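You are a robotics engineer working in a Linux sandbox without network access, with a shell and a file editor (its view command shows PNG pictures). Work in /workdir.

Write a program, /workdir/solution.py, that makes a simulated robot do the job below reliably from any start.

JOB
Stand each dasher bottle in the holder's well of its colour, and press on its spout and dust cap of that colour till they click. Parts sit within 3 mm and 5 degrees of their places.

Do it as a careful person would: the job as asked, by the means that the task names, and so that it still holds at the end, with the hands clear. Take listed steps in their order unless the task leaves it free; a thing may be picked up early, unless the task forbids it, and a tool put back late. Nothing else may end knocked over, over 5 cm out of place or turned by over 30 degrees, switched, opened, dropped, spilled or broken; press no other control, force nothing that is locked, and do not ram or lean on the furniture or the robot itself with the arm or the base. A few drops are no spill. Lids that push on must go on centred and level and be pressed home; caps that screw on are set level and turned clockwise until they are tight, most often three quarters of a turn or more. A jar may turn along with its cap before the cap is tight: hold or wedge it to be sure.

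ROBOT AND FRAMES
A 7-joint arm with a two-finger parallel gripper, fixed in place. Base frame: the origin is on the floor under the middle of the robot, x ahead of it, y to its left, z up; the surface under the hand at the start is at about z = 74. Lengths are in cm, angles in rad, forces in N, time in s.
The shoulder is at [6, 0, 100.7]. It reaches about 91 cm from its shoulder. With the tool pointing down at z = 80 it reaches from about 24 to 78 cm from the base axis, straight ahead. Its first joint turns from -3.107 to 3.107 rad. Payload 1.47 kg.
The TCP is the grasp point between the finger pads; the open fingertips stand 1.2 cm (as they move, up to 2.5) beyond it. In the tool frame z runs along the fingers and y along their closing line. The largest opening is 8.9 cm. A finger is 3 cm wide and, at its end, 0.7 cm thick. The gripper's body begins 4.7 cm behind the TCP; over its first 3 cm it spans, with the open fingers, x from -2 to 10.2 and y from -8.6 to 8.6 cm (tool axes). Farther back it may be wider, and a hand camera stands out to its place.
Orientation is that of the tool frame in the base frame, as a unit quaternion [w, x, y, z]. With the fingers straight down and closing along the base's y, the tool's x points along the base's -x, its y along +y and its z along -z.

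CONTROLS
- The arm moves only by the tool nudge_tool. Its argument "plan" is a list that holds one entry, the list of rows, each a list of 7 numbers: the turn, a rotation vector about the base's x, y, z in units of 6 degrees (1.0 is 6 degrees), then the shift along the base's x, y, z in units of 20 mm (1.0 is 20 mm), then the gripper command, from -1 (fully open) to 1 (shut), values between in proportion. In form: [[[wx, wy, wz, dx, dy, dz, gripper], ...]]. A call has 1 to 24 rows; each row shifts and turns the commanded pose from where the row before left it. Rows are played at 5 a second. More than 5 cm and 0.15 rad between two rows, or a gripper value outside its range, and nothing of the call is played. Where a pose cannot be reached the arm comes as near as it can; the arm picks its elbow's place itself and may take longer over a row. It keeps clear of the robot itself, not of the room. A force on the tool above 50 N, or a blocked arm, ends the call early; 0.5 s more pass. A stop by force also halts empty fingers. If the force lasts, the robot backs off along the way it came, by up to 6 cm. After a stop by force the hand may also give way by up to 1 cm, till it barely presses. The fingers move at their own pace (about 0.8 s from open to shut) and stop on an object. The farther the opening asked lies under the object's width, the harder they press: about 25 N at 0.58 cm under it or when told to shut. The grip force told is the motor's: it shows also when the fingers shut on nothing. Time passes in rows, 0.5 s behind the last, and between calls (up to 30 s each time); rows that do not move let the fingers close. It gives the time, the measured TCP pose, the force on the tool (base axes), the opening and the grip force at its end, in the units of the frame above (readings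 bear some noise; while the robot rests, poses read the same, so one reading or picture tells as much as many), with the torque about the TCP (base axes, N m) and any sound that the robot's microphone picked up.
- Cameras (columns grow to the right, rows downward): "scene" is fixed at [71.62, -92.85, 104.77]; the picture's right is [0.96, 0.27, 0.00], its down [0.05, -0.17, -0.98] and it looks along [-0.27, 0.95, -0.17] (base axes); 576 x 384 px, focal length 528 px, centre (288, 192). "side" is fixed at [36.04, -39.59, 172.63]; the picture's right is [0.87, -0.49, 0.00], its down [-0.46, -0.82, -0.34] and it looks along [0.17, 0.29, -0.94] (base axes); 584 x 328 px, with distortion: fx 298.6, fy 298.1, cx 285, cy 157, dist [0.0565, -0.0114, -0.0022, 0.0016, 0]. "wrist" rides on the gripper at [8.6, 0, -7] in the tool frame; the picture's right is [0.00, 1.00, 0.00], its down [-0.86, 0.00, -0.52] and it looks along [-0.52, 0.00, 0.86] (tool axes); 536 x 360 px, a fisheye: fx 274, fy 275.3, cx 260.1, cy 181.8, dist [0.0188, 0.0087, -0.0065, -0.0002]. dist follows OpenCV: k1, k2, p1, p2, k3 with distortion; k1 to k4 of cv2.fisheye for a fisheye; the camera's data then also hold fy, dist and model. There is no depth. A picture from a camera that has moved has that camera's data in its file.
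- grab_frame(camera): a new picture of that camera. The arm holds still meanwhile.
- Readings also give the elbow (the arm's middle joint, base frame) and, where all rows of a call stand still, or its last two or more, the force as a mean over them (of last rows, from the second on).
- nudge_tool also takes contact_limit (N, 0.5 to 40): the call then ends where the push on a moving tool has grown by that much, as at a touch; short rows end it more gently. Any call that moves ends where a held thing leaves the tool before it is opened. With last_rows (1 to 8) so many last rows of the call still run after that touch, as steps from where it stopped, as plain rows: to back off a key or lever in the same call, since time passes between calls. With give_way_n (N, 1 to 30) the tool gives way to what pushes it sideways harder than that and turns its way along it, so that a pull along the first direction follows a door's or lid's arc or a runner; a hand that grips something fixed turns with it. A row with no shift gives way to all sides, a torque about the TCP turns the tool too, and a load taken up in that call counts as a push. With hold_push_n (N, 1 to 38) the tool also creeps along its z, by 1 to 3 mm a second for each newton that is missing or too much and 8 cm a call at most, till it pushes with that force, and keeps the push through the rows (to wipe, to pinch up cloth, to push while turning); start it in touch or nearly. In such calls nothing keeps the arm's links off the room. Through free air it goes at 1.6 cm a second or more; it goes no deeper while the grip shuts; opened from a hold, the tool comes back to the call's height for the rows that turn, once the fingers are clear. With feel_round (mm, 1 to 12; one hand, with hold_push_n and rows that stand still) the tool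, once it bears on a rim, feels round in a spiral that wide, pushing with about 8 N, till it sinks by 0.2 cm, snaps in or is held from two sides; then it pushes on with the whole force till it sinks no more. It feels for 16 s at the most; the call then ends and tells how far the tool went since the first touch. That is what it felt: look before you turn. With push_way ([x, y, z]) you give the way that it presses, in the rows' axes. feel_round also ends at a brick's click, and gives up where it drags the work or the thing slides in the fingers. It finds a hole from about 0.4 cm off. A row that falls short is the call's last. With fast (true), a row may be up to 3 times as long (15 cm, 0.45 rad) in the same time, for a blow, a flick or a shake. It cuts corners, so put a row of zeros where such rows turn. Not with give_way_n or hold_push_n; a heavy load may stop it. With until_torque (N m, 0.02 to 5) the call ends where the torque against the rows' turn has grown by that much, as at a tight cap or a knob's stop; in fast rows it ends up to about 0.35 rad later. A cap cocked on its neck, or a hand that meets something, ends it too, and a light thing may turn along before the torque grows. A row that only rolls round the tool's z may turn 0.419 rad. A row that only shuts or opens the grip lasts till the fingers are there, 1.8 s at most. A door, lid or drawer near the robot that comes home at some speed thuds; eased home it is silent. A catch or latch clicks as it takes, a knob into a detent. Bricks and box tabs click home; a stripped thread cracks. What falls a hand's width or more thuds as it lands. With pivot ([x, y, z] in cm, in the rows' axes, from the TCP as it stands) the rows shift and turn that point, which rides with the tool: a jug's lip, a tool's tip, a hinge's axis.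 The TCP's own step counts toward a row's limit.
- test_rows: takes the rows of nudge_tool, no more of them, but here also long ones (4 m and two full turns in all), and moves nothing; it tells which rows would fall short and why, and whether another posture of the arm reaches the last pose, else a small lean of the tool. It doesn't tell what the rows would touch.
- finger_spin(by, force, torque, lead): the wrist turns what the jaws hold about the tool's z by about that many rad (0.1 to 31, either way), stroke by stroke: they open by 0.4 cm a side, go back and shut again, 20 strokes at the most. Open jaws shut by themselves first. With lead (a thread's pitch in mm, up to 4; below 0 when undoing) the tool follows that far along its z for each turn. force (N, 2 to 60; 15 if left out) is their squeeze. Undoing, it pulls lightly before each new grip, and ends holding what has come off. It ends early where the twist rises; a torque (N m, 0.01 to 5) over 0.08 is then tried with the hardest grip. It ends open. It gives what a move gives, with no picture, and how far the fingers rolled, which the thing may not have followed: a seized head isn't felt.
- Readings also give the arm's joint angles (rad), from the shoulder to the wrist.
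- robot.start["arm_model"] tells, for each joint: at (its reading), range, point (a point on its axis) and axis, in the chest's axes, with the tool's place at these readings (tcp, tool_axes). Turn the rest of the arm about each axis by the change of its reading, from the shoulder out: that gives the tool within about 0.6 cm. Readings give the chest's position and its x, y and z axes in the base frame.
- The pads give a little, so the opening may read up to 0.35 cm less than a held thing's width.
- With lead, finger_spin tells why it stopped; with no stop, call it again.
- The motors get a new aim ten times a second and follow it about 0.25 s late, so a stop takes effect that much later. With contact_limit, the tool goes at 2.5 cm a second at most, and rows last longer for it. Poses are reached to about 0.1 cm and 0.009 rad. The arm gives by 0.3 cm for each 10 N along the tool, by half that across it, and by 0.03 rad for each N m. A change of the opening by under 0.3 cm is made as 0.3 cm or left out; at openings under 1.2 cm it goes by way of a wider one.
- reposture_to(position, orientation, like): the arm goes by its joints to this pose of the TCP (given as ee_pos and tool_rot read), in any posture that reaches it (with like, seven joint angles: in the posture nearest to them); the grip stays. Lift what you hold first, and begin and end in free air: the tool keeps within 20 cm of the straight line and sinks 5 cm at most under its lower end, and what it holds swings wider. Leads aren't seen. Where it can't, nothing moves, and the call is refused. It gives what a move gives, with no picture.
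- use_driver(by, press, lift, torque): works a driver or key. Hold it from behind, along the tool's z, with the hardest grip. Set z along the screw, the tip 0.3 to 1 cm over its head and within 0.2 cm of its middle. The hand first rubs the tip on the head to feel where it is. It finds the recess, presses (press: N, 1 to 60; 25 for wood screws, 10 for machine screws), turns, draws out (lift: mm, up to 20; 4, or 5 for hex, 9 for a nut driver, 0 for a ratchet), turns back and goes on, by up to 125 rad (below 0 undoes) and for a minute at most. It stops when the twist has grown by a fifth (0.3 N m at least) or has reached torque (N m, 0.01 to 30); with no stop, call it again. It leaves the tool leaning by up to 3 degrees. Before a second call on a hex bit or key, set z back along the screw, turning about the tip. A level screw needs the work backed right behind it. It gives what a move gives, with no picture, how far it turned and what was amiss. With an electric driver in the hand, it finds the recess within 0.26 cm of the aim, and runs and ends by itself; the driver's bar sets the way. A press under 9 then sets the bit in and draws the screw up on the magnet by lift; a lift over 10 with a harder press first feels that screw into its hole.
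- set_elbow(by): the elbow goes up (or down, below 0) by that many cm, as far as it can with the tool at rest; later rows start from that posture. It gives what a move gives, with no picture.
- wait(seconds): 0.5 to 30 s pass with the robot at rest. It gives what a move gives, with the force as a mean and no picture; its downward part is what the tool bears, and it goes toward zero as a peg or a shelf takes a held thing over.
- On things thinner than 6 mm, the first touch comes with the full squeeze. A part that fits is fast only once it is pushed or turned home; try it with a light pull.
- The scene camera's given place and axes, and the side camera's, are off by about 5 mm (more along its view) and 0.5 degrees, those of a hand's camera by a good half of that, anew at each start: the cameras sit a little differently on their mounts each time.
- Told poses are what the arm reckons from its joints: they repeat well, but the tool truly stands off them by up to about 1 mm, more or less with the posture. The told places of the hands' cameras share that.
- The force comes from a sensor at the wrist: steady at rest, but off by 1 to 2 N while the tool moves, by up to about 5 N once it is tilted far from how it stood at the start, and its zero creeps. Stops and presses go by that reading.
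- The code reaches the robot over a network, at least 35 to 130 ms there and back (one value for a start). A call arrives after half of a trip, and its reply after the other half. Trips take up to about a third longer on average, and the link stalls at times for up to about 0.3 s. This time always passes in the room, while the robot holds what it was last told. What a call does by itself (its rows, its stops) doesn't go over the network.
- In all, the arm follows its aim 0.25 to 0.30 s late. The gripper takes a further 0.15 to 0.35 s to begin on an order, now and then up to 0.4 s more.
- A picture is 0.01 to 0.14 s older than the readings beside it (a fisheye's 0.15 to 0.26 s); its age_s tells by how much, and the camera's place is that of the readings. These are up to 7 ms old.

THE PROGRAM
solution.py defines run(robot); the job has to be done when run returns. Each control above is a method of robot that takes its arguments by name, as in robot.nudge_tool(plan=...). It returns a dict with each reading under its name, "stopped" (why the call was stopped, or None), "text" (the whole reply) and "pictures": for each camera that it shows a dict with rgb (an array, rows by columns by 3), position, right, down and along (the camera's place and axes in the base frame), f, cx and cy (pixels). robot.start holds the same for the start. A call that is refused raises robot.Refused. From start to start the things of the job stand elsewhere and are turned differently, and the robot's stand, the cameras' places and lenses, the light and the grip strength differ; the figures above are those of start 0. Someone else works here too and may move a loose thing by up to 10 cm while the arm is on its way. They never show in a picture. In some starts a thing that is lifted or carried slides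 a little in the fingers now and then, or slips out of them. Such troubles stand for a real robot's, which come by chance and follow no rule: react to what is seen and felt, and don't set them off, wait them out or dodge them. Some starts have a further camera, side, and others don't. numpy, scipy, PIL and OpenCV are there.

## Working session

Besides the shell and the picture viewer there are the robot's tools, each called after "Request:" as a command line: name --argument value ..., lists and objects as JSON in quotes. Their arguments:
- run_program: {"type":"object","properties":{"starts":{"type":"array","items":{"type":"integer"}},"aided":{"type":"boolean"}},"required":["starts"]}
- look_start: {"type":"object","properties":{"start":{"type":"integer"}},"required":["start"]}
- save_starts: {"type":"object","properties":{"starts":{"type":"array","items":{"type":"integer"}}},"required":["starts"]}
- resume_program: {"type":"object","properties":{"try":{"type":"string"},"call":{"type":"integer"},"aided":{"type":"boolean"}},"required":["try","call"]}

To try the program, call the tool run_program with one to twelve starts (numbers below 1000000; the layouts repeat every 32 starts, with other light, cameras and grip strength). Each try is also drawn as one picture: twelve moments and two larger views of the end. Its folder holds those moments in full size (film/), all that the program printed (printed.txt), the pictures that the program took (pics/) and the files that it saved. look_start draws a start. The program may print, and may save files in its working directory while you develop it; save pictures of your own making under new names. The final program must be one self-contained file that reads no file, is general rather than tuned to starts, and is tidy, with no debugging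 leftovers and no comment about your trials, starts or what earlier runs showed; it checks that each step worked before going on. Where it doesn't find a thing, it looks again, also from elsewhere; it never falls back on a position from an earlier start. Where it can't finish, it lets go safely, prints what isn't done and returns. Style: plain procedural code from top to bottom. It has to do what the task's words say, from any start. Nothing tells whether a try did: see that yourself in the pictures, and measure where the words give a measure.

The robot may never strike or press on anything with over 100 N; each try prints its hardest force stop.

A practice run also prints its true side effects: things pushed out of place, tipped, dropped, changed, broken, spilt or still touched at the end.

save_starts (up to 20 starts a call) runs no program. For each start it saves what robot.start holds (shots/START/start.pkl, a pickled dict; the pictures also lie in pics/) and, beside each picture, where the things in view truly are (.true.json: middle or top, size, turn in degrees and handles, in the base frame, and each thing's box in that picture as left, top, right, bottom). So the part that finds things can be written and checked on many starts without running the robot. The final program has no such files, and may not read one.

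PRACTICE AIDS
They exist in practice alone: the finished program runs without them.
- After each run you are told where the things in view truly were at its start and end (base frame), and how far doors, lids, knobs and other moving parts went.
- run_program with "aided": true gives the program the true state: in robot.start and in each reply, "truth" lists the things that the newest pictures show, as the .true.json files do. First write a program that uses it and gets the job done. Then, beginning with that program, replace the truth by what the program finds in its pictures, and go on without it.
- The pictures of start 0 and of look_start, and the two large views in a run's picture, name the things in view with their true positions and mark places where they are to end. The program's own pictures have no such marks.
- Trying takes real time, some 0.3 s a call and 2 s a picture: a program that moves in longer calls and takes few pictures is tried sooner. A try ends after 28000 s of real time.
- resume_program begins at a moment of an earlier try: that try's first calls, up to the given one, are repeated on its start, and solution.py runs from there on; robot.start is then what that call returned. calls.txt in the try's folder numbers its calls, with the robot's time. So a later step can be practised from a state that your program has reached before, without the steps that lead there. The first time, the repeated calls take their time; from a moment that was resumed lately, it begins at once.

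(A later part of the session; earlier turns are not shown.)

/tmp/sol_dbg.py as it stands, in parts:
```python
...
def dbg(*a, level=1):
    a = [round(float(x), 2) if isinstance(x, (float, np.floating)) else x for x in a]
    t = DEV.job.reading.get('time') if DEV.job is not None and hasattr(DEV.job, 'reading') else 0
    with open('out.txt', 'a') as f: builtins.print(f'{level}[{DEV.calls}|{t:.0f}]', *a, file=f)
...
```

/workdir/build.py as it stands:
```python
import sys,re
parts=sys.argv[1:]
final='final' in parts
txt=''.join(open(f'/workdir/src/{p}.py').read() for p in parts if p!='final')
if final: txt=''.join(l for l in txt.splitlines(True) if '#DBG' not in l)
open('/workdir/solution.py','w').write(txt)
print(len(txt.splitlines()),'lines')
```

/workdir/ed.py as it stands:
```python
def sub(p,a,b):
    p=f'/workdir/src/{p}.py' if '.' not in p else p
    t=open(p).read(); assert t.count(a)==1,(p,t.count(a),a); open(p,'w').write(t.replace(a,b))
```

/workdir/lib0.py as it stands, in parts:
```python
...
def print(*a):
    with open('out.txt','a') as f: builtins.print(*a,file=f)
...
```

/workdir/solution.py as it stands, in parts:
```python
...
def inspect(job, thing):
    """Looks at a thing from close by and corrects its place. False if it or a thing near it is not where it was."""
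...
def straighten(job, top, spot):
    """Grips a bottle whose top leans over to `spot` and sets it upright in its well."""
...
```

View /workdir/runs/024_start102/film.png

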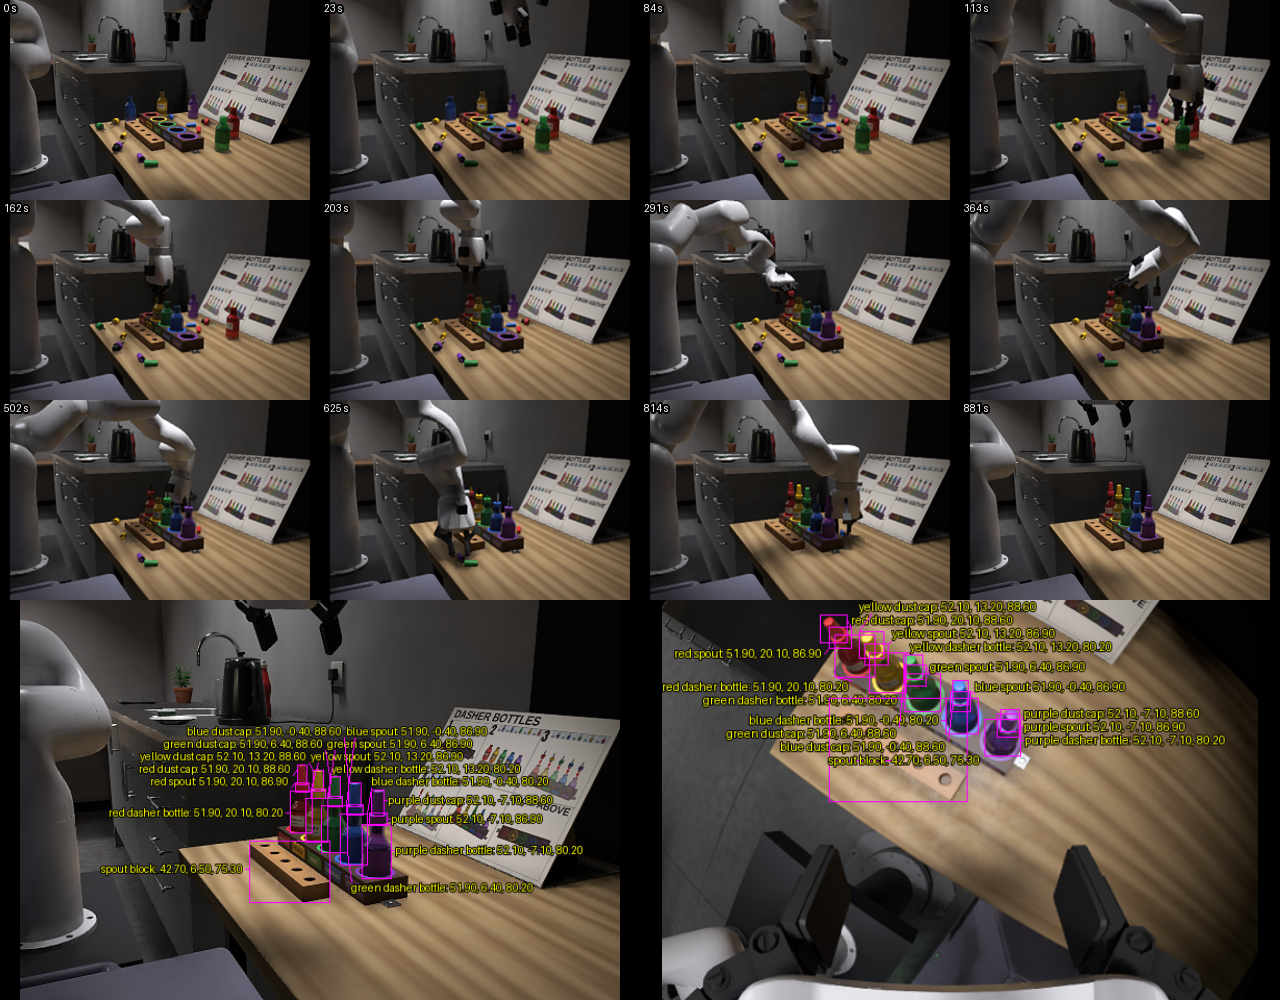

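```bash
cd /workdir; for d in runs/024_*; do echo $d $(grep -c -i snap $d/calls.txt) $(cat $d/printed.txt | cut -c1-200); done; ls runs/024_start102; head -5 runs/024_start102/calls.txt | cut -c1-250
```

```text
runs/024_start102 0 All bottles stand in their wells with spouts and dust caps on.
runs/024_start103 0 All bottles stand in their wells with spouts and dust caps on.
runs/024_start105 0 All bottles stand in their wells with spouts and dust caps on.
runs/024_start98 0 All bottles stand in their wells with spouts and dust caps on.
calls.txt
film
film.png
pics
printed.txt
solution.py
1 1.2 s nudge_tool
2 4.8 s reposture_to
3 5.9 s wait
4 6.0 s grab_frame
5 7.9 s reposture_to
```

```bash
cd /workdir; cat > /tmp/e3.py <<'EOF'
import sys; sys.path.insert(0,'/workdir')
from ed import sub
sub('p2', '''        job.held = None
    return reply
''', '''        print(f"The {name_of(job.held)} slipped out of the fingers.")
        job.held = None
    return reply
''')
sub('p1', '''def middle(thing):
''', '''def name_of(thing):
    return f"{thing.colour} {thing.kind}"


def middle(thing):
''')
sub('p6', '''    if not inspect(job, thing) and not trusted:
        return False
''', '''    if not inspect(job, thing) and not trusted:
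        print(f"The {name_of(thing)} or a thing next to it is not where it was.")
        return False
''')
sub('p6', '''        dbg('TAKE FAILED', level=0)  #DBG
''', '''        dbg('TAKE FAILED', level=0)  #DBG
        print(f"The {name_of(thing)} was not picked up.")
''')
sub('p6', '''        dbg('FIT FAILED', level=0)  #DBG
''', '''        dbg('FIT FAILED', level=0)  #DBG
        print(f"The {name_of(thing)} did not go into its place.")
''')
sub('p6', '''    for top, spot in job.leaning:
        straighten(job, top, spot)
''', '''    for top, spot in job.leaning:
        print(f"The {top.colour} bottle leans.")
        straighten(job, top, spot)
''')
sub('p6', '''    left = [f"{t.colour} {t.kind}" for t in things if not t.home]
    left += [f"{t.colour} bottle may lean" for t, _ in job.leaning]
''', '''    left = [name_of(t) for t in things if not t.home] + [f"{t.colour} bottle may lean" for t, _ in job.leaning]
''')
EOF
python3 /tmp/e3.py; python3 build.py p1 p2 p3 p4 p5 p6 final; python3 -c "import solution"; awk 'length>120{print FNR": "length}' solution.py; sed -n '/^def handle/,$p' solution.py; md5sum solution.py
```

```text
1336 lines
def handle(job, thing):
    """One attempt at a thing. Tells whether it went as planned, so that all things are where they are thought to be."""
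    thing.tries += 1
    trusted, job.just_surveyed = job.just_surveyed, False
    if not inspect(job, thing) and not trusted:
        print(f"The {name_of(thing)} or a thing next to it is not where it was.")
        return False
    way = plan(job, thing)
    if way is None:
        return True
    origin = SimpleNamespace(base=thing.base, axis=thing.axis, side=way.side)
    if not take(job, thing, way):
        print(f"The {name_of(thing)} was not picked up.")
        thing.failed.append((way.hold, way.side))
        return False
    fitting = way.spot is None
    if fitting:
        bring_home(job)
    if fitting and job.held:
        print(f"The {name_of(thing)} did not go into its place.")
        thing.failed.append((way.hold, way.side))
        if thing.kind == "spout":
            under(job, thing).home = False
        way.spot = plan_spot(job, thing, job.hold, origin.base, upright=origin.axis[2] > 0.8 or thing.kind == "bottle")
    for spot in (way.spot, origin):
        if job.held and spot:
            set_down(job, spot)
    if job.held:
        move(job, raised(job.pose, TABLE - job.pose[0][2]), step=0.5, contact_limit=4)
    if job.grip == 1:
        let_go(job)
    return thing.home if fitting else thing.base is not None


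def set_up(job):
    """Finds the holder, calibrates the camera on its rings and maps the work place. Tells whether that worked."""
    move(job, (np.append(job.pose[0][:2], TABLE + 40), job.pose[1]))
    if not find_holder(job):
        return False
    job.floor = TABLE + 12.5
    job.fittings["board"] = leaning_board(by_holder(job, 0, 23, 0), job.place[3])
    pics = look_round(job)
    close = [look_from(job, by_holder(job, along, -6, 31), by_holder(job, along / 2, 0, 3), turn)
             for along, turn in ((-8, 1.2), (8, -1.2))]
    job.place, job.correction = fit_rings(pics + [pic for pic in close if pic], job.place, job.correction)
    job.fittings["holder"] = standing_box(job.place, HOLDER_HALF)
    find_board(job, pics)
    find_table(job, pics)
    survey(job, pics)
    return True


def run(robot):
    things = [SimpleNamespace(kind=kind, colour=colour, base=None, axis=None, home=False, tries=0, failed=[])
              for kind in SECTIONS for colour in COLOURS]
    job = SimpleNamespace(robot=robot, things=things, fittings={}, held=None, clicked=False, grip=-1.0,
                          correction=np.zeros(6), floor=TABLE + 30, table=None, leaning=[], just_surveyed=False)
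    note(job, robot.start)
    job.aim = job.pose
    if set_up(job):
        for _ in range(4):
            while thing := next_thing(job):
                if not handle(job, thing):
                    survey(job)
            survey(job)
            if not job.leaning and not next_thing(job):
                break
        move(job, raised(job.pose, 8))
    left = [name_of(t) for t in things if not t.home] + [f"{t.colour} bottle may lean" for t, _ in job.leaning]
    print("Not done: " + ", ".join(left) if left else "All bottles stand in their wells with spouts and dust caps on.")
fb467ad779df6d340ec0da95fe5d90e9  solution.py
```

Request:
run_program --starts '[20,21,22,23,24,25,26,27,28,29,30,31]' --aided false

```text
start 20: the program ran to its end; ended at 872 s after 448 calls; force stops 0; side effects: none; picture: runs/025_start20/film.png
truly, at the start (base frame, cm): red dasher bottle middle [58.3, 26.3, 79.2], turned 31.0 degrees; yellow dasher bottle middle [51.0, 29.9, 79.2], turned 104.0 degrees; green dasher bottle middle [63.8, 20.4, 79.2], turned 81.0 degrees; blue dasher bottle middle [45.8, -9.0, 79.2], turned 155.0 degrees; purple dasher bottle middle [73.2, -4.0, 79.2], turned -36.0 degrees; red spout middle [63.4, -3.7, 78.1], turned 178.0 degrees; red dust cap middle [37.0, 0.5, 74.8], turned -60.0 degrees; yellow spout middle [53.1, 14.4, 75.3], turned -154.0 degrees; yellow dust cap middle [63.1, 10.9, 74.8], turned 72.0 degrees; green spout middle [36.2, 11.9, 75.3], turned 137.0 degrees; green dust cap middle [71.9, 12.2, 74.8], turned -44.0 degrees; blue spout middle [67.7, -16.1, 75.3], turned 162.0 degrees; blue dust cap middle [40.8, -4.4, 74.8], turned -10.0 degrees; purple spout middle [31.3, 5.9, 75.3], turned -133.0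 degrees; purple dust cap middle [34.4, 15.4, 74.8], turned 152.0 degrees; spout block middle [46.8, -0.6, 75.3], turned -45.0 degrees
truly, at the end (base frame, cm): red dasher bottle middle [43.7, 15.6, 80.2], turned 31.0 degrees; yellow dasher bottle middle [48.5, 10.9, 80.2], turned 91.0 degrees; green dasher bottle middle [53.4, 6.0, 80.2], turned 81.0 degrees; blue dasher bottle middle [58.3, 1.1, 80.2], turned 169.0 degrees; purple dasher bottle middle [63.0, -3.6, 80.2], turned -36.0 degrees; red spout middle [43.7, 15.6, 86.9], turned -153.0 degrees; red dust cap middle [43.7, 15.6, 88.6], turned 78.0 degrees; yellow spout middle [48.5, 10.9, 86.9], turned 37.0 degrees; yellow dust cap middle [48.5, 10.9, 88.6], turned 79.0 degrees; green spout middle [53.4, 6.0, 86.9], turned 68.0 degrees; green dust cap middle [53.4, 6.0, 88.6], turned 38.0 degrees; blue spout middle [58.3, 1.1, 86.9], turned -129.0 degrees; blue dust cap middle [58.3, 1.1, 88.6], turned 55.0 degrees; purple spout middle [63.0, -3.6, 86.9], turned -153.0 degrees; purple dust cap middle [63.0, -3.6, 88.6], turned 90.0 degrees; spout block middle [46.8, -0.6, 75.3], turned -45.0 degrees
All bottles stand in their wells with spouts and dust caps on.

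start 21: the program ran to its end; ended at 833 s after 434 calls; force stops 0; side effects: none; picture: runs/025_start21/film.png
truly, at the start (base frame, cm): red dasher bottle middle [60.0, 5.1, 79.2], turned -35.0 degrees; yellow dasher bottle middle [34.4, 10.7, 79.2], turned -171.0 degrees; green dasher bottle middle [75.8, 2.8, 79.2], turned -26.0 degrees; blue dasher bottle middle [53.7, 13.7, 79.2], turned -55.0 degrees; purple dasher bottle middle [73.8, -12.6, 79.2], turned 162.0 degrees; red spout middle [67.1, -6.6, 75.3], turned 32.0 degrees; red dust cap middle [31.8, -3.7, 74.8], turned 52.0 degrees; yellow spout middle [68.8, -25.7, 75.3], turned -64.0 degrees; yellow dust cap middle [46.0, -20.2, 74.8], turned -33.0 degrees; green spout middle [48.1, 19.3, 75.3], turned -111.0 degrees; green dust cap middle [64.7, 0.3, 74.8], turned -163.0 degrees; blue spout middle [66.8, 10.0, 75.3], turned -103.0 degrees; blue dust cap middle [59.2, -28.5, 74.8], turned 154.0 degrees; purple spout middle [81.7, -5.9, 75.3], turned 5.0 degrees; purple dust cap middle [54.0, -23.5, 74.8], turned 52.0 degrees
truly, at the end (base frame, cm): red dasher bottle middle [43.8, 8.6, 80.2], turned -19.0 degrees; yellow dasher bottle middle [48.7, 3.7, 80.2], turned 175.0 degrees; green dasher bottle middle [53.4, -1.1, 80.2], turned -26.0 degrees; blue dasher bottle middle [58.1, -5.8, 80.2], turned -84.0 degrees; purple dasher bottle middle [63.1, -10.7, 80.2], turned 162.0 degrees; red spout middle [43.8, 8.6, 86.9], turned 40.0 degrees; red dust cap middle [43.8, 8.6, 88.6], turned 16.0 degrees; yellow spout middle [48.7, 3.7, 86.9], turned -56.0 degrees; yellow dust cap middle [48.7, 3.7, 88.6], turned 63.0 degrees; green spout middle [53.4, -1.1, 86.9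], turned 52.0 degrees; green dust cap middle [53.4, -1.1, 88.6], turned 83.0 degrees; blue spout middle [58.1, -5.8, 86.9], turned 69.0 degrees; blue dust cap middle [58.1, -5.8, 88.6], turned 92.0 degrees; purple spout middle [63.1, -10.7, 86.9], turned 38.0 degrees; purple dust cap middle [63.1, -10.7, 88.6], turned -74.0 degrees; spout block middle [46.8, -7.6, 75.3], turned -45.0 degrees
The purple spout was not picked up.
All bottles stand in their wells with spouts and dust caps on.

start 22: the program ran to its end; ended at 749 s after 393 calls; force stops 0; side effects: none; picture: runs/025_start22/film.png
truly, at the start (base frame, cm): red dasher bottle middle [52.3, 37.2, 79.2], turned 3.0 degrees; yellow dasher bottle middle [52.7, 51.6, 79.2], turned -158.0 degrees; green dasher bottle middle [62.3, 45.8, 79.2], turned -105.0 degrees; blue dasher bottle middle [20.7, 49.7, 79.2], turned 62.0 degrees; purple dasher bottle middle [47.3, 22.3, 79.2], turned 125.0 degrees; red spout middle [61.4, 34.1, 75.3], turned 171.0 degrees; red dust cap middle [57.7, 18.0, 74.8], turned 94.0 degrees; yellow spout middle [53.7, 28.6, 75.3], turned -65.0 degrees; yellow dust cap middle [32.4, 59.5, 74.8], turned -120.0 degrees; green spout middle [42.7, 50.6, 75.3], turned 176.0 degrees; green dust cap middle [25.8, 30.6, 74.8], turned 121.0 degrees; blue spout middle [43.2, 63.5, 75.3], turned 27.0 degrees; blue dust cap middle [17.2, 39.3, 74.8], turned -166.0 degrees; purple spout middle [31.7, 25.0, 75.3], turned -164.0 degrees; purple dust cap middle [14.9, 46.4, 74.8], turned -70.0 degrees; spout block middle [32.7, 34.8, 75.3], turned -45.0 degrees
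truly, at the end (base frame, cm): red dasher bottle middle [29.6, 51.0, 80.2], turned 33.0 degrees; yellow dasher bottle middle [34.3, 46.1, 80.2], turned -159.0 degrees; green dasher bottle middle [39.3, 41.4, 80.2], turned -91.0 degrees; blue dasher bottle middle [44.0, 36.7, 80.2], turned 34.0 degrees; purple dasher bottle middle [48.9, 31.7, 80.2], turned 141.0 degrees; red spout middle [29.6, 51.0, 86.9], turned 141.0 degrees; red dust cap middle [29.6, 51.0, 88.6], turned 168.0 degrees; yellow spout middle [34.3, 46.1, 86.9], turned -145.0 degrees; yellow dust cap middle [34.3, 46.1, 88.6], turned -107.0 degrees; green spout middle [39.3, 41.4, 86.9], turned -159.0 degrees; green dust cap middle [39.3, 41.4, 88.6], turned -174.0 degrees; blue spout middle [44.0, 36.7, 86.9], turned 92.0 degrees; blue dust cap middle [44.0, 36.7, 88.6], turned -128.0 degrees; purple spout middle [48.9, 31.7, 86.9], turned -40.0 degrees; purple dust cap middle [48.9, 31.7, 88.6], turned -34.0 degrees; spout block middle [32.7, 34.8, 75.3], turned -45.0 degrees
All bottles stand in their wells with spouts and dust caps on.

start 23: the program ran to its end; ended at 913 s after 481 calls; force stops 0; side effects: none; picture: runs/025_start23/film.png
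truly, at the start (base frame, cm): red dasher bottle middle [54.6, 25.8, 79.2], turned -12.0 degrees; yellow dasher bottle middle [32.8, 51.6, 79.2], turned 139.0 degrees; green dasher bottle middle [39.6, 61.4, 79.2], turned -31.0 degrees; blue dasher bottle middle [59.0, 51.6, 79.2], turned -77.0 degrees; purple dasher bottle middle [51.0, 50.5, 79.2], turned -12.0 degrees; red spout middle [40.8, 51.7, 75.3], turned -121.0 degrees; red dust cap middle [48.2, 57.5, 74.8], turned 120.0 degrees; yellow spout middle [32.5, 34.3, 75.3], turned -48.0 degrees; yellow dust cap middle [28.3, 42.2, 74.8], turned -98.0 degrees; green spout middle [31.9, 22.3, 75.3], turned -99.0 degrees; green dust cap middle [58.7, 59.5, 74.8], turned -125.0 degrees; blue spout middle [32.0, 60.8, 75.3], turned 95.0 degrees; blue dust cap middle [41.1, 25.4, 74.8], turned 73.0 degrees; purple spout middle [54.7, 42.0, 78.1], turned 102.0 degrees; purple dust cap middle [62.6, 26.0, 74.8], turned -133.0 degrees; spout block middle [48.5, 32.7, 75.3], turned 0.0 degrees
truly, at the end (base frame, cm): red dasher bottle middle [34.9, 42.1, 80.2], turned 16.0 degrees; yellow dasher bottle middle [41.8, 42.0, 80.2], turned 124.0 degrees; green dasher bottle middle [48.5, 42.0, 80.2], turned -46.0 degrees; blue dasher bottle middle [55.4, 41.9, 80.2], turned -77.0 degrees; purple dasher bottle middle [62.1, 42.1, 80.2], turned -28.0 degrees; red spout middle [34.9, 42.1, 86.9], turned 130.0 degrees; red dust cap middle [34.9, 42.1, 88.6], turned 146.0 degrees; yellow spout middle [41.8, 42.0, 86.9], turned -55.0 degrees; yellow dust cap middle [41.8, 42.0, 88.6], turned 146.0 degrees; green spout middle [48.5, 42.0, 86.9], turned -83.0 degrees; green dust cap middle [48.5, 42.0, 88.6], turned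 -65.0 degrees; blue spout middle [55.4, 41.9, 86.9], turned -111.0 degrees; blue dust cap middle [55.4, 41.9, 88.6], turned -110.0 degrees; purple spout middle [62.1, 42.1, 86.9], turned 58.0 degrees; purple dust cap middle [62.1, 42.1, 88.6], turned -140.0 degrees; spout block middle [48.5, 32.7, 75.3], turned 0.0 degrees
The purple dust cap slipped out of the fingers.
All bottles stand in their wells with spouts and dust caps on.

start 24: the program ran to its end; ended at 1171 s after 578 calls; force stops 0; side effects: none; picture: runs/025_start24/film.png
truly, at the start (base frame, cm): red dasher bottle middle [23.0, 35.4, 79.2], turned -164.0 degrees; yellow dasher bottle middle [33.1, 61.5, 79.2], turned 77.0 degrees; green dasher bottle middle [49.5, 64.5, 79.2], turned -71.0 degrees; blue dasher bottle middle [25.7, 61.2, 79.2], turned 17.0 degrees; purple dasher bottle middle [24.9, 69.4, 79.2], turned -21.0 degrees; red spout middle [34.4, 71.0, 75.3], turned 108.0 degrees; red dust cap middle [50.4, 34.8, 74.8], turned -119.0 degrees; yellow spout middle [58.0, 37.8, 75.3], turned -31.0 degrees; yellow dust cap middle [14.2, 64.8, 74.8], turned 43.0 degrees; green spout middle [15.2, 31.1, 75.3], turned -79.0 degrees; green dust cap middle [42.7, 63.5, 74.8], turned -4.0 degrees; blue spout middle [47.5, 51.4, 78.1], turned 125.0 degrees; blue dust cap middle [51.6, 41.8, 74.8], turned 148.0 degrees; purple spout middle [13.5, 57.5, 75.3], turned -87.0 degrees; purple dust cap middle [15.6, 37.5, 74.8], turned 147.0 degrees; spout block middle [33.5, 42.7, 75.3], turned 0.0 degrees
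truly, at the end (base frame, cm): red dasher bottle middle [20.0, 52.1, 80.2], turned -150.0 degrees; yellow dasher bottle middle [26.7, 52.0, 80.2], turned 77.0 degrees; green dasher bottle middle [33.5, 51.9, 80.2], turned -71.0 degrees; blue dasher bottle middle [40.4, 52.0, 80.2], turned 3.0 degrees; purple dasher bottle middle [47.2, 52.0, 80.2], turned -36.0 degrees; red spout middle [20.0, 52.1, 86.9], turned 168.0 degrees; red dust cap middle [20.0, 52.1, 88.6], turned 145.0 degrees; yellow spout middle [26.7, 52.0, 86.9], turned -113.0 degrees; yellow dust cap middle [26.7, 52.0, 88.6], turned -143.0 degrees; green spout middle [33.5, 51.9, 86.9], turned -112.0 degrees; green dust cap middle [33.5, 51.9, 88.6], turned -140.0 degrees; blue spout middle [55.2, 47.5, 77.1], turned 126.0 degrees; blue dust cap middle [51.6, 41.8, 74.8], turned 148.0 degrees; purple spout middle [47.2, 52.0, 86.9], turned -126.0 degrees; purple dust cap middle [47.2, 52.0, 88.6], turned -139.0 degrees; spout block middle [33.5, 42.7, 75.3], turned 0.0 degrees
The blue spout was not picked up.
The blue spout was not picked up.
The blue spout was not picked up.
The blue spout was not picked up.
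The blue spout was not picked up.
The blue spout was not picked up.
The blue spout was not picked up.
Not done: blue spout, blue dust cap

start 25: the program ran to its end; ended at 1119 s after 547 calls; force stops 0; side effects: none; picture: runs/025_start25/film.png
truly, at the start (base frame, cm): red dasher bottle middle [78.2, 6.5, 79.2], turned -131.0 degrees; yellow dasher bottle middle [43.0, 5.8, 79.2], turned -171.0 degrees; green dasher bottle middle [72.9, -20.3, 79.2], turned -169.0 degrees; blue dasher bottle middle [65.8, 26.6, 79.2], turned -86.0 degrees; purple dasher bottle middle [60.0, 20.6, 79.2], turned 157.0 degrees; red spout middle [58.0, 7.6, 77.2], turned -134.0 degrees; red dust cap middle [49.7, -6.1, 74.8], turned -12.0 degrees; yellow spout middle [62.3, -18.5, 75.3], turned -164.0 degrees; yellow dust cap middle [57.2, -13.6, 74.8], turned 18.0 degrees; green spout middle [89.5, -2.5, 75.3], turned 47.0 degrees; green dust cap middle [54.1, -18.3, 74.8], turned -17.0 degrees; blue spout middle [82.6, -15.3, 75.3], turned 169.0 degrees; blue dust cap middle [71.1, -13.1, 74.8], turned -138.0 degrees; purple spout middle [39.1, 0.5, 75.3], turned -125.0 degrees; purple dust cap middle [46.8, -2.2, 74.8], turned -125.0 degrees
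truly, at the end (base frame, cm): red dasher bottle middle [54.4, 12.1, 80.2], turned -116.0 degrees; yellow dasher bottle middle [43.0, 5.8, 79.2], turned -171.0 degrees; green dasher bottle middle [63.9, 2.5, 80.2], turned -139.0 degrees; blue dasher bottle middle [68.9, -2.4, 80.2], turned -114.0 degrees; purple dasher bottle middle [73.7, -7.2, 80.2], turned 127.0 degrees; red spout middle [58.0, 7.6, 77.2], turned -135.0 degrees; red dust cap middle [49.7, -6.1, 74.8], turned -12.0 degrees; yellow spout middle [62.3, -18.5, 75.3], turned -164.0 degrees; yellow dust cap middle [57.2, -13.6, 74.8], turned 18.0 degrees; green spout middle [63.9, 2.5, 86.9], turned 170.0 degrees; green dust cap middle [63.9, 2.5, 88.6], turned 155.0 degrees; blue spout middle [68.9, -2.4, 86.9], turned -79.0 degrees; blue dust cap middle [68.9, -2.4, 88.6], turned -86.0 degrees; purple spout middle [73.7, -7.2, 86.9], turned -97.0 degrees; purple dust cap middle [73.7, -7.2, 88.6], turned -78.0 degrees; spout block middle [57.4, -4.1, 75.3], turned -45.0 degrees
The red spout was not picked up.
The red spout was not picked up.
The red spout was not picked up.
The red spout was not picked up.
The red spout was not picked up.
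The red spout was not picked up.
The red spout was not picked up.
The red spout was not picked up.
Not done: yellow bottle, red spout, yellow spout, red dust cap, yellow dust cap

start 26: the program ran to its end; ended at 855 s after 451 calls; force stops 0; side effects: none; picture: runs/025_start26/film.png
truly, at the start (base frame, cm): red dasher bottle middle [62.3, 31.5, 79.2], turned 45.0 degrees; yellow dasher bottle middle [28.2, 51.7, 79.2], turned -179.0 degrees; green dasher bottle middle [28.6, 60.4, 79.2], turned 173.0 degrees; blue dasher bottle middle [52.6, 51.1, 79.2], turned -17.0 degrees; purple dasher bottle middle [59.6, 53.0, 79.2], turned -3.0 degrees; red spout middle [43.9, 56.5, 75.3], turned 171.0 degrees; red dust cap middle [71.6, 30.2, 74.8], turned 37.0 degrees; yellow spout middle [69.2, 39.9, 75.3], turned 83.0 degrees; yellow dust cap middle [25.2, 30.3, 74.8], turned 153.0 degrees; green spout middle [25.4, 20.0, 75.3], turned -171.0 degrees; green dust cap middle [43.9, 25.7, 74.8], turned 110.0 degrees; blue spout middle [32.8, 26.6, 75.3], turned -111.0 degrees; blue dust cap middle [42.0, 49.8, 74.8], turned 17.0 degrees; purple spout middle [56.1, 59.7, 75.3], turned -59.0 degrees; purple dust cap middle [35.2, 53.7, 74.8], turned 28.0 degrees; spout block middle [43.5, 32.7, 75.3], turned 0.0 degrees
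truly, at the end (base frame, cm): red dasher bottle middle [30.0, 41.9, 80.2], turned 75.0 degrees; yellow dasher bottle middle [36.8, 42.0, 80.2], turned 165.0 degrees; green dasher bottle middle [43.5, 42.1, 80.2], turned 158.0 degrees; blue dasher bottle middle [50.2, 41.9, 80.2], turned -29.0 degrees; purple dasher bottle middle [57.0, 42.0, 80.2], turned -3.0 degrees; red spout middle [30.0, 41.9, 86.9], turned 129.0 degrees; red dust cap middle [30.0, 41.9, 88.6], turned 146.0 degrees; yellow spout middle [36.8, 42.0, 86.9], turned -50.0 degrees; yellow dust cap middle [36.8, 42.0, 88.6], turned 107.0 degrees; green spout middle [43.5, 42.1, 86.9], turned -28.0 degrees; green dust cap middle [43.5, 42.1, 88.6], turned -56.0 degrees; blue spout middle [50.2, 41.9, 86.9], turned -149.0 degrees; blue dust cap middle [50.2, 41.9, 88.6], turned -34.0 degrees; purple spout middle [57.0, 42.0, 86.9], turned -52.0 degrees; purple dust cap middle [57.0, 42.0, 88.6], turned -123.0 degrees; spout block middle [43.5, 32.7, 75.3], turned 0.0 degrees
The green spout slipped out of the fingers.
All bottles stand in their wells with spouts and dust caps on.

start 27: the program ran to its end; ended at 972 s after 501 calls; force stops 0; side effects: none; picture: runs/025_start27/film.png
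truly, at the start (base frame, cm): red dasher bottle middle [59.6, 29.9, 79.2], turned -74.0 degrees; yellow dasher bottle middle [44.2, 46.7, 79.2], turned 82.0 degrees; green dasher bottle middle [57.2, 17.5, 79.2], turned -66.0 degrees; blue dasher bottle middle [31.5, 54.0, 79.2], turned 0.0 degrees; purple dasher bottle middle [50.0, 13.8, 79.2], turned -56.0 degrees; red spout middle [26.5, 18.5, 75.3], turned 131.0 degrees; red dust cap middle [14.8, 32.8, 74.8], turned 68.0 degrees; yellow spout middle [21.1, 40.1, 75.3], turned -109.0 degrees; yellow dust cap middle [11.3, 35.7, 74.8], turned 45.0 degrees; green spout middle [44.3, 29.8, 78.1], turned 126.0 degrees; green dust cap middle [65.6, 22.0, 74.8], turned 173.0 degrees; blue spout middle [32.0, 13.6, 75.3], turned 130.0 degrees; blue dust cap middle [24.3, 24.6, 74.8], turned -166.0 degrees; purple spout middle [48.6, 52.6, 75.3], turned -154.0 degrees; purple dust cap middle [37.7, 49.8, 74.8], turned 145.0 degrees; spout block middle [32.7, 27.7, 75.3], turned -45.0 degrees
truly, at the end (base frame, cm): red dasher bottle middle [29.5, 44.0, 80.2], turned -45.0 degrees; yellow dasher bottle middle [34.4, 39.2, 80.2], turned 94.0 degrees; green dasher bottle middle [39.2, 34.2, 80.2], turned -52.0 degrees; blue dasher bottle middle [44.1, 29.5, 80.2], turned -31.0 degrees; purple dasher bottle middle [48.9, 24.7, 80.2], turned -40.0 degrees; red spout middle [29.5, 44.0, 86.9], turned 14.0 degrees; red dust cap middle [29.5, 44.0, 88.6], turned 128.0 degrees; yellow spout middle [34.4, 39.2, 86.9], turned 94.0 degrees; yellow dust cap middle [34.4, 39.2, 88.6], turned -160.0 degrees; green spout middle [39.2, 34.2, 86.9], turned 141.0 degrees; green dust cap middle [39.2, 34.2, 88.6], turned -77.0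 degrees; blue spout middle [44.1, 29.5, 86.9], turned -6.0 degrees; blue dust cap middle [44.1, 29.5, 88.6], turned -139.0 degrees; purple spout middle [48.9, 24.7, 86.9], turned -37.0 degrees; purple dust cap middle [48.9, 24.7, 88.6], turned -23.0 degrees; spout block middle [32.7, 27.7, 75.3], turned -45.0 degrees
The red spout was not picked up.
The purple spout or a thing next to it is not where it was.
All bottles stand in their wells with spouts and dust caps on.

start 28: the program ran to its end; ended at 819 s after 423 calls; force stops 0; side effects: none; picture: runs/025_start28/film.png
truly, at the start (base frame, cm): red dasher bottle middle [53.2, 21.8, 79.2], turned -138.0 degrees; yellow dasher bottle middle [58.5, 16.6, 79.2], turned -2.0 degrees; green dasher bottle middle [72.9, 4.4, 79.2], turned 10.0 degrees; blue dasher bottle middle [47.7, 26.8, 79.2], turned -2.0 degrees; purple dasher bottle middle [48.6, 17.0, 79.2], turned 33.0 degrees; red spout middle [52.4, 10.1, 75.3], turned 165.0 degrees; red dust cap middle [63.7, -25.8, 74.8], turned -159.0 degrees; yellow spout middle [69.0, -19.4, 75.3], turned 76.0 degrees; yellow dust cap middle [27.3, -1.0, 74.8], turned 32.0 degrees; green spout middle [48.4, -17.5, 75.3], turned 104.0 degrees; green dust cap middle [69.8, -11.0, 74.8], turned -140.0 degrees; blue spout middle [66.4, 12.6, 75.3], turned 81.0 degrees; blue dust cap middle [75.4, -3.5, 74.8], turned -68.0 degrees; purple spout middle [61.7, 2.0, 75.3], turned 146.0 degrees; purple dust cap middle [60.8, -15.6, 74.8], turned 68.0 degrees; spout block middle [43.3, -4.1, 75.3], turned -45.0 degrees
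truly, at the end (base frame, cm): red dasher bottle middle [40.3, 12.2, 80.2], turned -138.0 degrees; yellow dasher bottle middle [45.0, 7.2, 80.2], turned -17.0 degrees; green dasher bottle middle [49.9, 2.4, 80.2], turned 26.0 degrees; blue dasher bottle middle [54.6, -2.4, 80.2], turned -46.0 degrees; purple dasher bottle middle [59.4, -7.2, 80.2], turned 2.0 degrees; red spout middle [40.3, 12.2, 86.9], turned 22.0 degrees; red dust cap middle [40.3, 12.2, 88.6], turned 11.0 degrees; yellow spout middle [45.0, 7.2, 86.9], turned 27.0 degrees; yellow dust cap middle [45.0, 7.2, 88.6], turned 51.0 degrees; green spout middle [49.9, 2.4, 86.9], turned 34.0 degrees; green dust cap middle [49.9, 2.4, 88.6], turned 30.0 degrees; blue spout middle [54.6, -2.4, 86.9], turned -54.0 degrees; blue dust cap middle [54.6, -2.4, 88.6], turned 84.0 degrees; purple spout middle [59.4, -7.2, 86.9], turned 70.0 degrees; purple dust cap middle [59.4, -7.2, 88.6], turned 37.0 degrees; spout block middle [43.3, -4.1, 75.3], turned -45.0 degrees
All bottles stand in their wells with spouts and dust caps on.

start 29: the program ran to its end; ended at 1129 s after 624 calls; force stops 0; side effects: none; picture: runs/025_start29/film.png
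truly, at the start (base frame, cm): red dasher bottle middle [79.7, 5.7, 79.2], turned 110.0 degrees; yellow dasher bottle middle [65.9, 21.5, 79.2], turned -38.0 degrees; green dasher bottle middle [70.6, 17.2, 79.2], turned -49.0 degrees; blue dasher bottle middle [65.5, 11.0, 79.2], turned 79.0 degrees; purple dasher bottle middle [75.5, 12.0, 79.2], turned -131.0 degrees; red spout middle [53.8, -17.3, 75.3], turned -82.0 degrees; red dust cap middle [63.6, -22.3, 74.8], turned 15.0 degrees; yellow spout middle [82.7, -4.0, 75.3], turned 5.0 degrees; yellow dust cap middle [41.5, 17.6, 74.8], turned 72.0 degrees; green spout middle [56.4, 10.4, 78.1], turned -19.0 degrees; green dust cap middle [66.5, -15.5, 74.8], turned 33.0 degrees; blue spout middle [40.1, 0.0, 75.3], turned -60.0 degrees; blue dust cap middle [47.9, -8.8, 74.8], turned -54.0 degrees; purple spout middle [39.6, 9.4, 75.3], turned 97.0 degrees; purple dust cap middle [71.2, -11.8, 74.8], turned 95.0 degrees; spout block middle [53.9, -0.6, 75.3], turned -45.0 degrees
truly, at the end (base frame, cm): red dasher bottle middle [50.8, 15.6, 80.2], turned 124.0 degrees; yellow dasher bottle middle [55.6, 10.9, 80.2], turned -37.0 degrees; green dasher bottle middle [60.4, 6.0, 80.2], turned -50.0 degrees; blue dasher bottle middle [65.2, 1.3, 80.2], turned 62.0 degrees; purple dasher bottle middle [70.0, -3.6, 80.2], turned -147.0 degrees; red spout middle [50.8, 15.6, 86.9], turned 67.0 degrees; red dust cap middle [50.8, 15.6, 88.6], turned 66.0 degrees; yellow spout middle [55.6, 10.9, 86.9], turned -143.0 degrees; yellow dust cap middle [55.6, 10.9, 88.6], turned 80.0 degrees; green spout middle [60.4, 6.0, 86.9], turned 10.0 degrees; green dust cap middle [60.4, 6.0, 88.6], turned -113.0 degrees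; blue spout middle [65.2, 1.3, 86.9], turned -149.0 degrees; blue dust cap middle [65.2, 1.3, 88.6], turned 180.0 degrees; purple spout middle [70.0, -3.6, 86.9], turned -114.0 degrees; purple dust cap middle [71.2, -11.8, 74.8], turned 95.0 degrees; spout block middle [53.9, -0.6, 75.3], turned -45.0 degrees
The blue spout was not picked up.
The purple dust cap was not picked up.
The purple dust cap was not picked up.
The purple dust cap was not picked up.
The purple dust cap was not picked up.
The purple dust cap was not picked up.
The purple dust cap was not picked up.
The purple dust cap was not picked up.
The purple dust cap was not picked up.
Not done: purple dust cap

start 30: the program ran to its end; ended at 774 s after 396 calls; force stops 0; side effects: none; picture: runs/025_start30/film.png
truly, at the start (base frame, cm): red dasher bottle middle [75.8, -1.0, 79.2], turned -53.0 degrees; yellow dasher bottle middle [56.3, 25.5, 79.2], turned -36.0 degrees; green dasher bottle middle [74.3, 7.8, 79.2], turned 54.0 degrees; blue dasher bottle middle [63.8, 18.0, 79.2], turned 172.0 degrees; purple dasher bottle middle [65.3, -14.9, 79.2], turned -66.0 degrees; red spout middle [37.6, -3.5, 75.3], turned 116.0 degrees; red dust cap middle [59.6, -18.7, 74.8], turned -110.0 degrees; yellow spout middle [73.7, -15.3, 75.3], turned 142.0 degrees; yellow dust cap middle [51.7, 19.6, 74.8], turned -99.0 degrees; green spout middle [68.9, -23.3, 75.3], turned 110.0 degrees; green dust cap middle [52.9, -18.2, 74.8], turned 93.0 degrees; blue spout middle [62.7, 7.8, 75.3], turned 13.0 degrees; blue dust cap middle [40.2, 9.4, 74.8], turned 84.0 degrees; purple spout middle [35.2, 3.5, 75.3], turned 124.0 degrees; purple dust cap middle [57.4, 11.8, 74.8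], turned 15.0 degrees; spout block middle [50.3, -4.1, 75.3], turned -45.0 degrees
truly, at the end (base frame, cm): red dasher bottle middle [47.4, 12.0, 80.2], turned 6.0 degrees; yellow dasher bottle middle [52.1, 7.2, 80.2], turned -51.0 degrees; green dasher bottle middle [56.8, 2.5, 80.2], turned 55.0 degrees; blue dasher bottle middle [61.8, -2.4, 80.2], turned 157.0 degrees; purple dasher bottle middle [66.6, -7.1, 80.2], turned -66.0 degrees; red spout middle [47.4, 12.0, 86.9], turned 17.0 degrees; red dust cap middle [47.4, 12.0, 88.6], turned 43.0 degrees; yellow spout middle [52.1, 7.2, 86.9], turned 68.0 degrees; yellow dust cap middle [52.1, 7.2, 88.6], turned 41.0 degrees; green spout middle [56.8, 2.5, 86.9], turned 82.0 degrees; green dust cap middle [56.8, 2.5, 88.6], turned 89.0 degrees; blue spout middle [61.8, -2.4, 86.9], turned -81.0 degrees; blue dust cap middle [61.8, -2.4, 88.6], turned -84.0 degrees; purple spout middle [66.6, -7.1, 86.9], turned -98.0 degrees; purple dust cap middle [66.6, -7.1, 88.6], turned -89.0 degrees; spout block middle [50.3, -4.1, 75.3], turned -45.0 degrees
All bottles stand in their wells with spouts and dust caps on.

start 31: the program ran to its end; ended at 949 s after 477 calls; force stops 0; side effects: none; picture: runs/025_start31/film.png
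truly, at the start (base frame, cm): red dasher bottle middle [75.6, 35.3, 79.2], turned 60.0 degrees; yellow dasher bottle middle [26.3, 48.9, 79.2], turned 61.0 degrees; green dasher bottle middle [59.7, 40.7, 79.2], turned 23.0 degrees; blue dasher bottle middle [54.3, 50.2, 79.2], turned -23.0 degrees; purple dasher bottle middle [46.3, 62.0, 79.2], turned 129.0 degrees; red spout middle [53.3, 16.8, 75.3], turned -138.0 degrees; red dust cap middle [57.1, 26.2, 74.8], turned -58.0 degrees; yellow spout middle [25.4, 30.7, 75.3], turned -121.0 degrees; yellow dust cap middle [34.5, 28.3, 74.8], turned -129.0 degrees; green spout middle [20.6, 37.9, 75.3], turned 104.0 degrees; green dust cap middle [64.7, 25.8, 74.8], turned 118.0 degrees; blue spout middle [48.9, 15.3, 75.3], turned 170.0 degrees; blue dust cap middle [28.6, 36.3, 74.8], turned 46.0 degrees; purple spout middle [55.6, 32.4, 78.1], turned -24.0 degrees; purple dust cap middle [53.7, 64.4, 74.8], turned -126.0 degrees; spout block middle [39.7, 34.8, 75.3], turned -45.0 degrees
truly, at the end (base frame, cm): red dasher bottle middle [36.7, 51.0, 80.2], turned 90.0 degrees; yellow dasher bottle middle [41.4, 46.1, 80.2], turned 45.0 degrees; green dasher bottle middle [46.2, 41.4, 80.2], turned 38.0 degrees; blue dasher bottle middle [51.1, 36.6, 80.2], turned -37.0 degrees; purple dasher bottle middle [55.9, 31.8, 80.2], turned 100.0 degrees; red spout middle [36.7, 51.0, 86.9], turned -62.0 degrees; red dust cap middle [36.7, 51.0, 88.6], turned -142.0 degrees; yellow spout middle [41.4, 46.1, 86.9], turned -128.0 degrees; yellow dust cap middle [41.4, 46.1, 88.6], turned -96.0 degrees; green spout middle [46.2, 41.4, 86.9], turned -127.0 degrees; green dust cap middle [46.2, 41.4, 88.6], turned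 -157.0 degrees; blue spout middle [51.1, 36.6, 86.9], turned -157.0 degrees; blue dust cap middle [51.1, 36.6, 88.6], turned -108.0 degrees; purple spout middle [55.9, 31.8, 86.9], turned -9.0 degrees; purple dust cap middle [55.9, 31.8, 88.6], turned -37.0 degrees; spout block middle [39.7, 34.8, 75.3], turned -45.0 degrees
The purple spout was not picked up.
All bottles stand in their wells with spouts and dust caps on.
```

View /workdir/runs/025_start25/film.png

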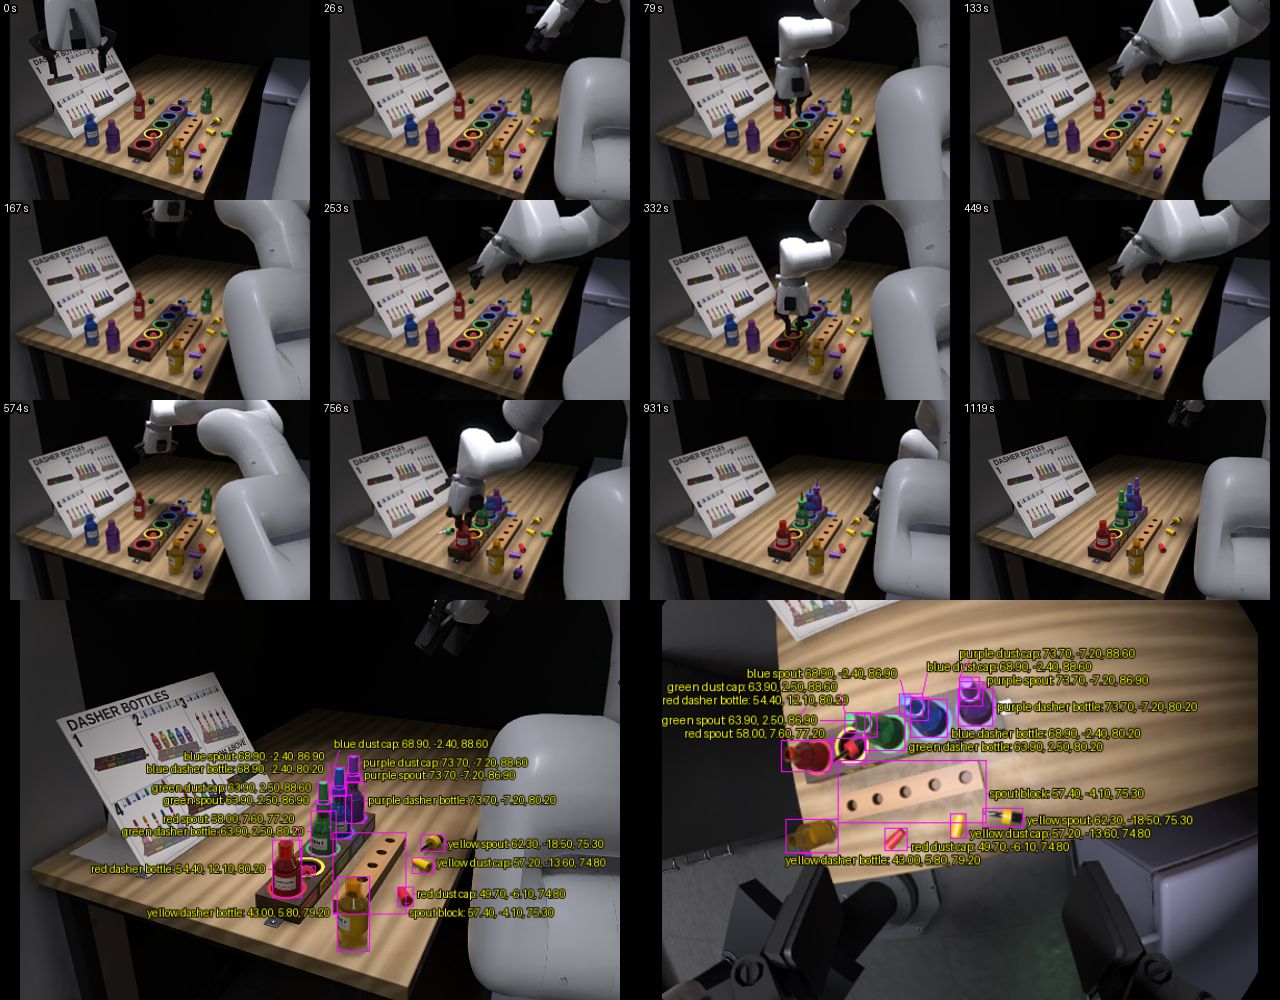

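```bash
cd /workdir; cp solution.py solution_v5_final.py; rm -rf src_v5; cp -r src src_v5; python3 build.py p1 p2 p3 p4 p5 p6 dev; cat odd.sh lg.sh seg.sh; cat d.py
```

```text
1418 lines
for r in "$@"; do echo == $r; sh lg.sh $r 0 160 | grep -v "PLAN.*cost=[012]\.[0-9]$" | grep -v "STAGED\|PLAN.*SHIFT" | grep -vE "IN HAND.*\[ ?-?0\.[0-3][0-9]* +-?0\.[0-3][0-9]* +-?0\.[0-3][0-9]* *\] dtilt -?[0-4] " | sed -E 's/[yrgbp][sdb]:\.[4-9][0-9]*(e\.[0-4])? ?//g' | grep -vE "SURVEY *[a-z:.0-9]{0,8}$" | head -30; done
# lg.sh RUNDIR LEVELS
grep -E "^[$2]" runs/$1/out.txt | cut -c2-${3:-230}
# seg.sh RUN FROM TO [width]
awk -v a=$2 -v b=$3 '{split(substr($1,3),x,"|"); if (x[1]+0>=a && x[1]+0<=b) print substr($0,2)}' runs/$1/out.txt | sed "s/{'contact_limit': /L/; s/{'stopped': 'CONTACT'/CONTACT/" | cut -c1-${4:-190}
import numpy as np, pickle, glob, cv2, sys, time
from types import SimpleNamespace
from mont import mont
def module(*parts):
    import types
    m=types.ModuleType('s'); m.__dict__['dbg']=lambda *a:None
    for p in parts: exec(compile(open(f'/workdir/src/{p}.py').read(),f'src/{p}.py','exec'),m.__dict__)
    return m
np.set_printoptions(precision=2,suppress=True,linewidth=200)
SET=[0,1,3,4,8,10,11,12,14,15,17,18]
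def logof(i): return pickle.load(open(glob.glob(f'/workdir/runs/00[89]_start{i}/log.pkl')[0],'rb'))
def newjob(s):
    return SimpleNamespace(fittings={},held=None,correction=np.zeros(6),things=[SimpleNamespace(kind=k,colour=c,base=None,axis=None,home=False,tries=0,failed=[]) for k in s.SECTIONS for c in s.COLOURS])
def setup(s,i,L=None):
    L=L or logof(i)
    up=lambda l,c=np.zeros(6): s.unpack(l['frame'],l['pose'],l['opening'],c)
    job=newjob(s)
    m,place=s.spot_row([up(l) for l in L[:2]],s.COLOURS,s.plan_grid(np.array([35,10,77.6]),np.eye(3),(60,80),0.4),2.8,6.8)
    sv=[up(l) for l in L[2:7]]
    job.place,job.correction=s.fit_rings(sv,place,job.correction)
    job.fittings['holder']=s.standing_box(job.place,s.HOLDER_HALF)
    T={}
    for l in L: T.update({t['name']:t for t in l['truth'] or []})
    return job,sv,{l['tag']:up(l,job.correction) for l in L if l.get('tag') not in (None,'survey')},T
def tname(t): return f"{t.colour} {'dasher bottle' if t.kind=='bottle' else t.kind}"
def centre(s,f): return f.base+f.axis*s.LENGTH[f.kind]/2
def board(s,job,v=23):
    f=s.rot_z(job.place[3])@s.rot_about([-s.BOARD_LEAN,0,0])
    job.fittings['board']=SimpleNamespace(centre=s.by_holder(job,0,v,0)+f@[0,15,15],frame=f,half=np.array([40,15,15.5]))
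    job.fittings['block']=SimpleNamespace(centre=s.by_holder(job,0,-9.3,1.3),frame=s.rot_z(job.place[3]),half=s.BLOCK_HALF)
def draw(s,pic,f,half=None,mask=None,size=240):
    P,n,t=s.outline(f.kind,f.base,f.axis,pic); uv=s.project(pic,P)
    c=((uv.max(0)+uv.min(0))/2).astype(int); half=half or int(np.ptp(uv,axis=0).max()*0.65+4)
    z=size/2/half
    M=np.array([[z,0,size/2-c[0]*z],[0,z,size/2-c[1]*z]])
    src=pic.rgb[:,:,::-1].copy()
    if mask is not None: src=np.uint8(src*(0.6+0.4*mask[...,None])+(1-mask[...,None])*[50,50,0])
    im=cv2.warpAffine(src,M,(size,size),flags=cv2.INTER_CUBIC)
    for q,k in zip(uv,t): cv2.circle(im,tuple((M@[*q,1]).round().astype(int)),1,(255,255,255) if k<2 else (0,255,255),-1)
    return im
def load(run):
    L=pickle.load(open(f'/workdir/runs/{run}/log.pkl','rb'))
    for l in L:
        if 'png' in l['frame']: l['frame']['rgb']=cv2.imdecode(l['frame'].pop('png'),1)
    return L
def restore(s,l):
    job=SimpleNamespace(**l['state']); pic=s.unpack(l['frame'],l['pose'],l['opening'],job.correction)
    return job,pic,{t['name']:t for t in l['truth']}
```

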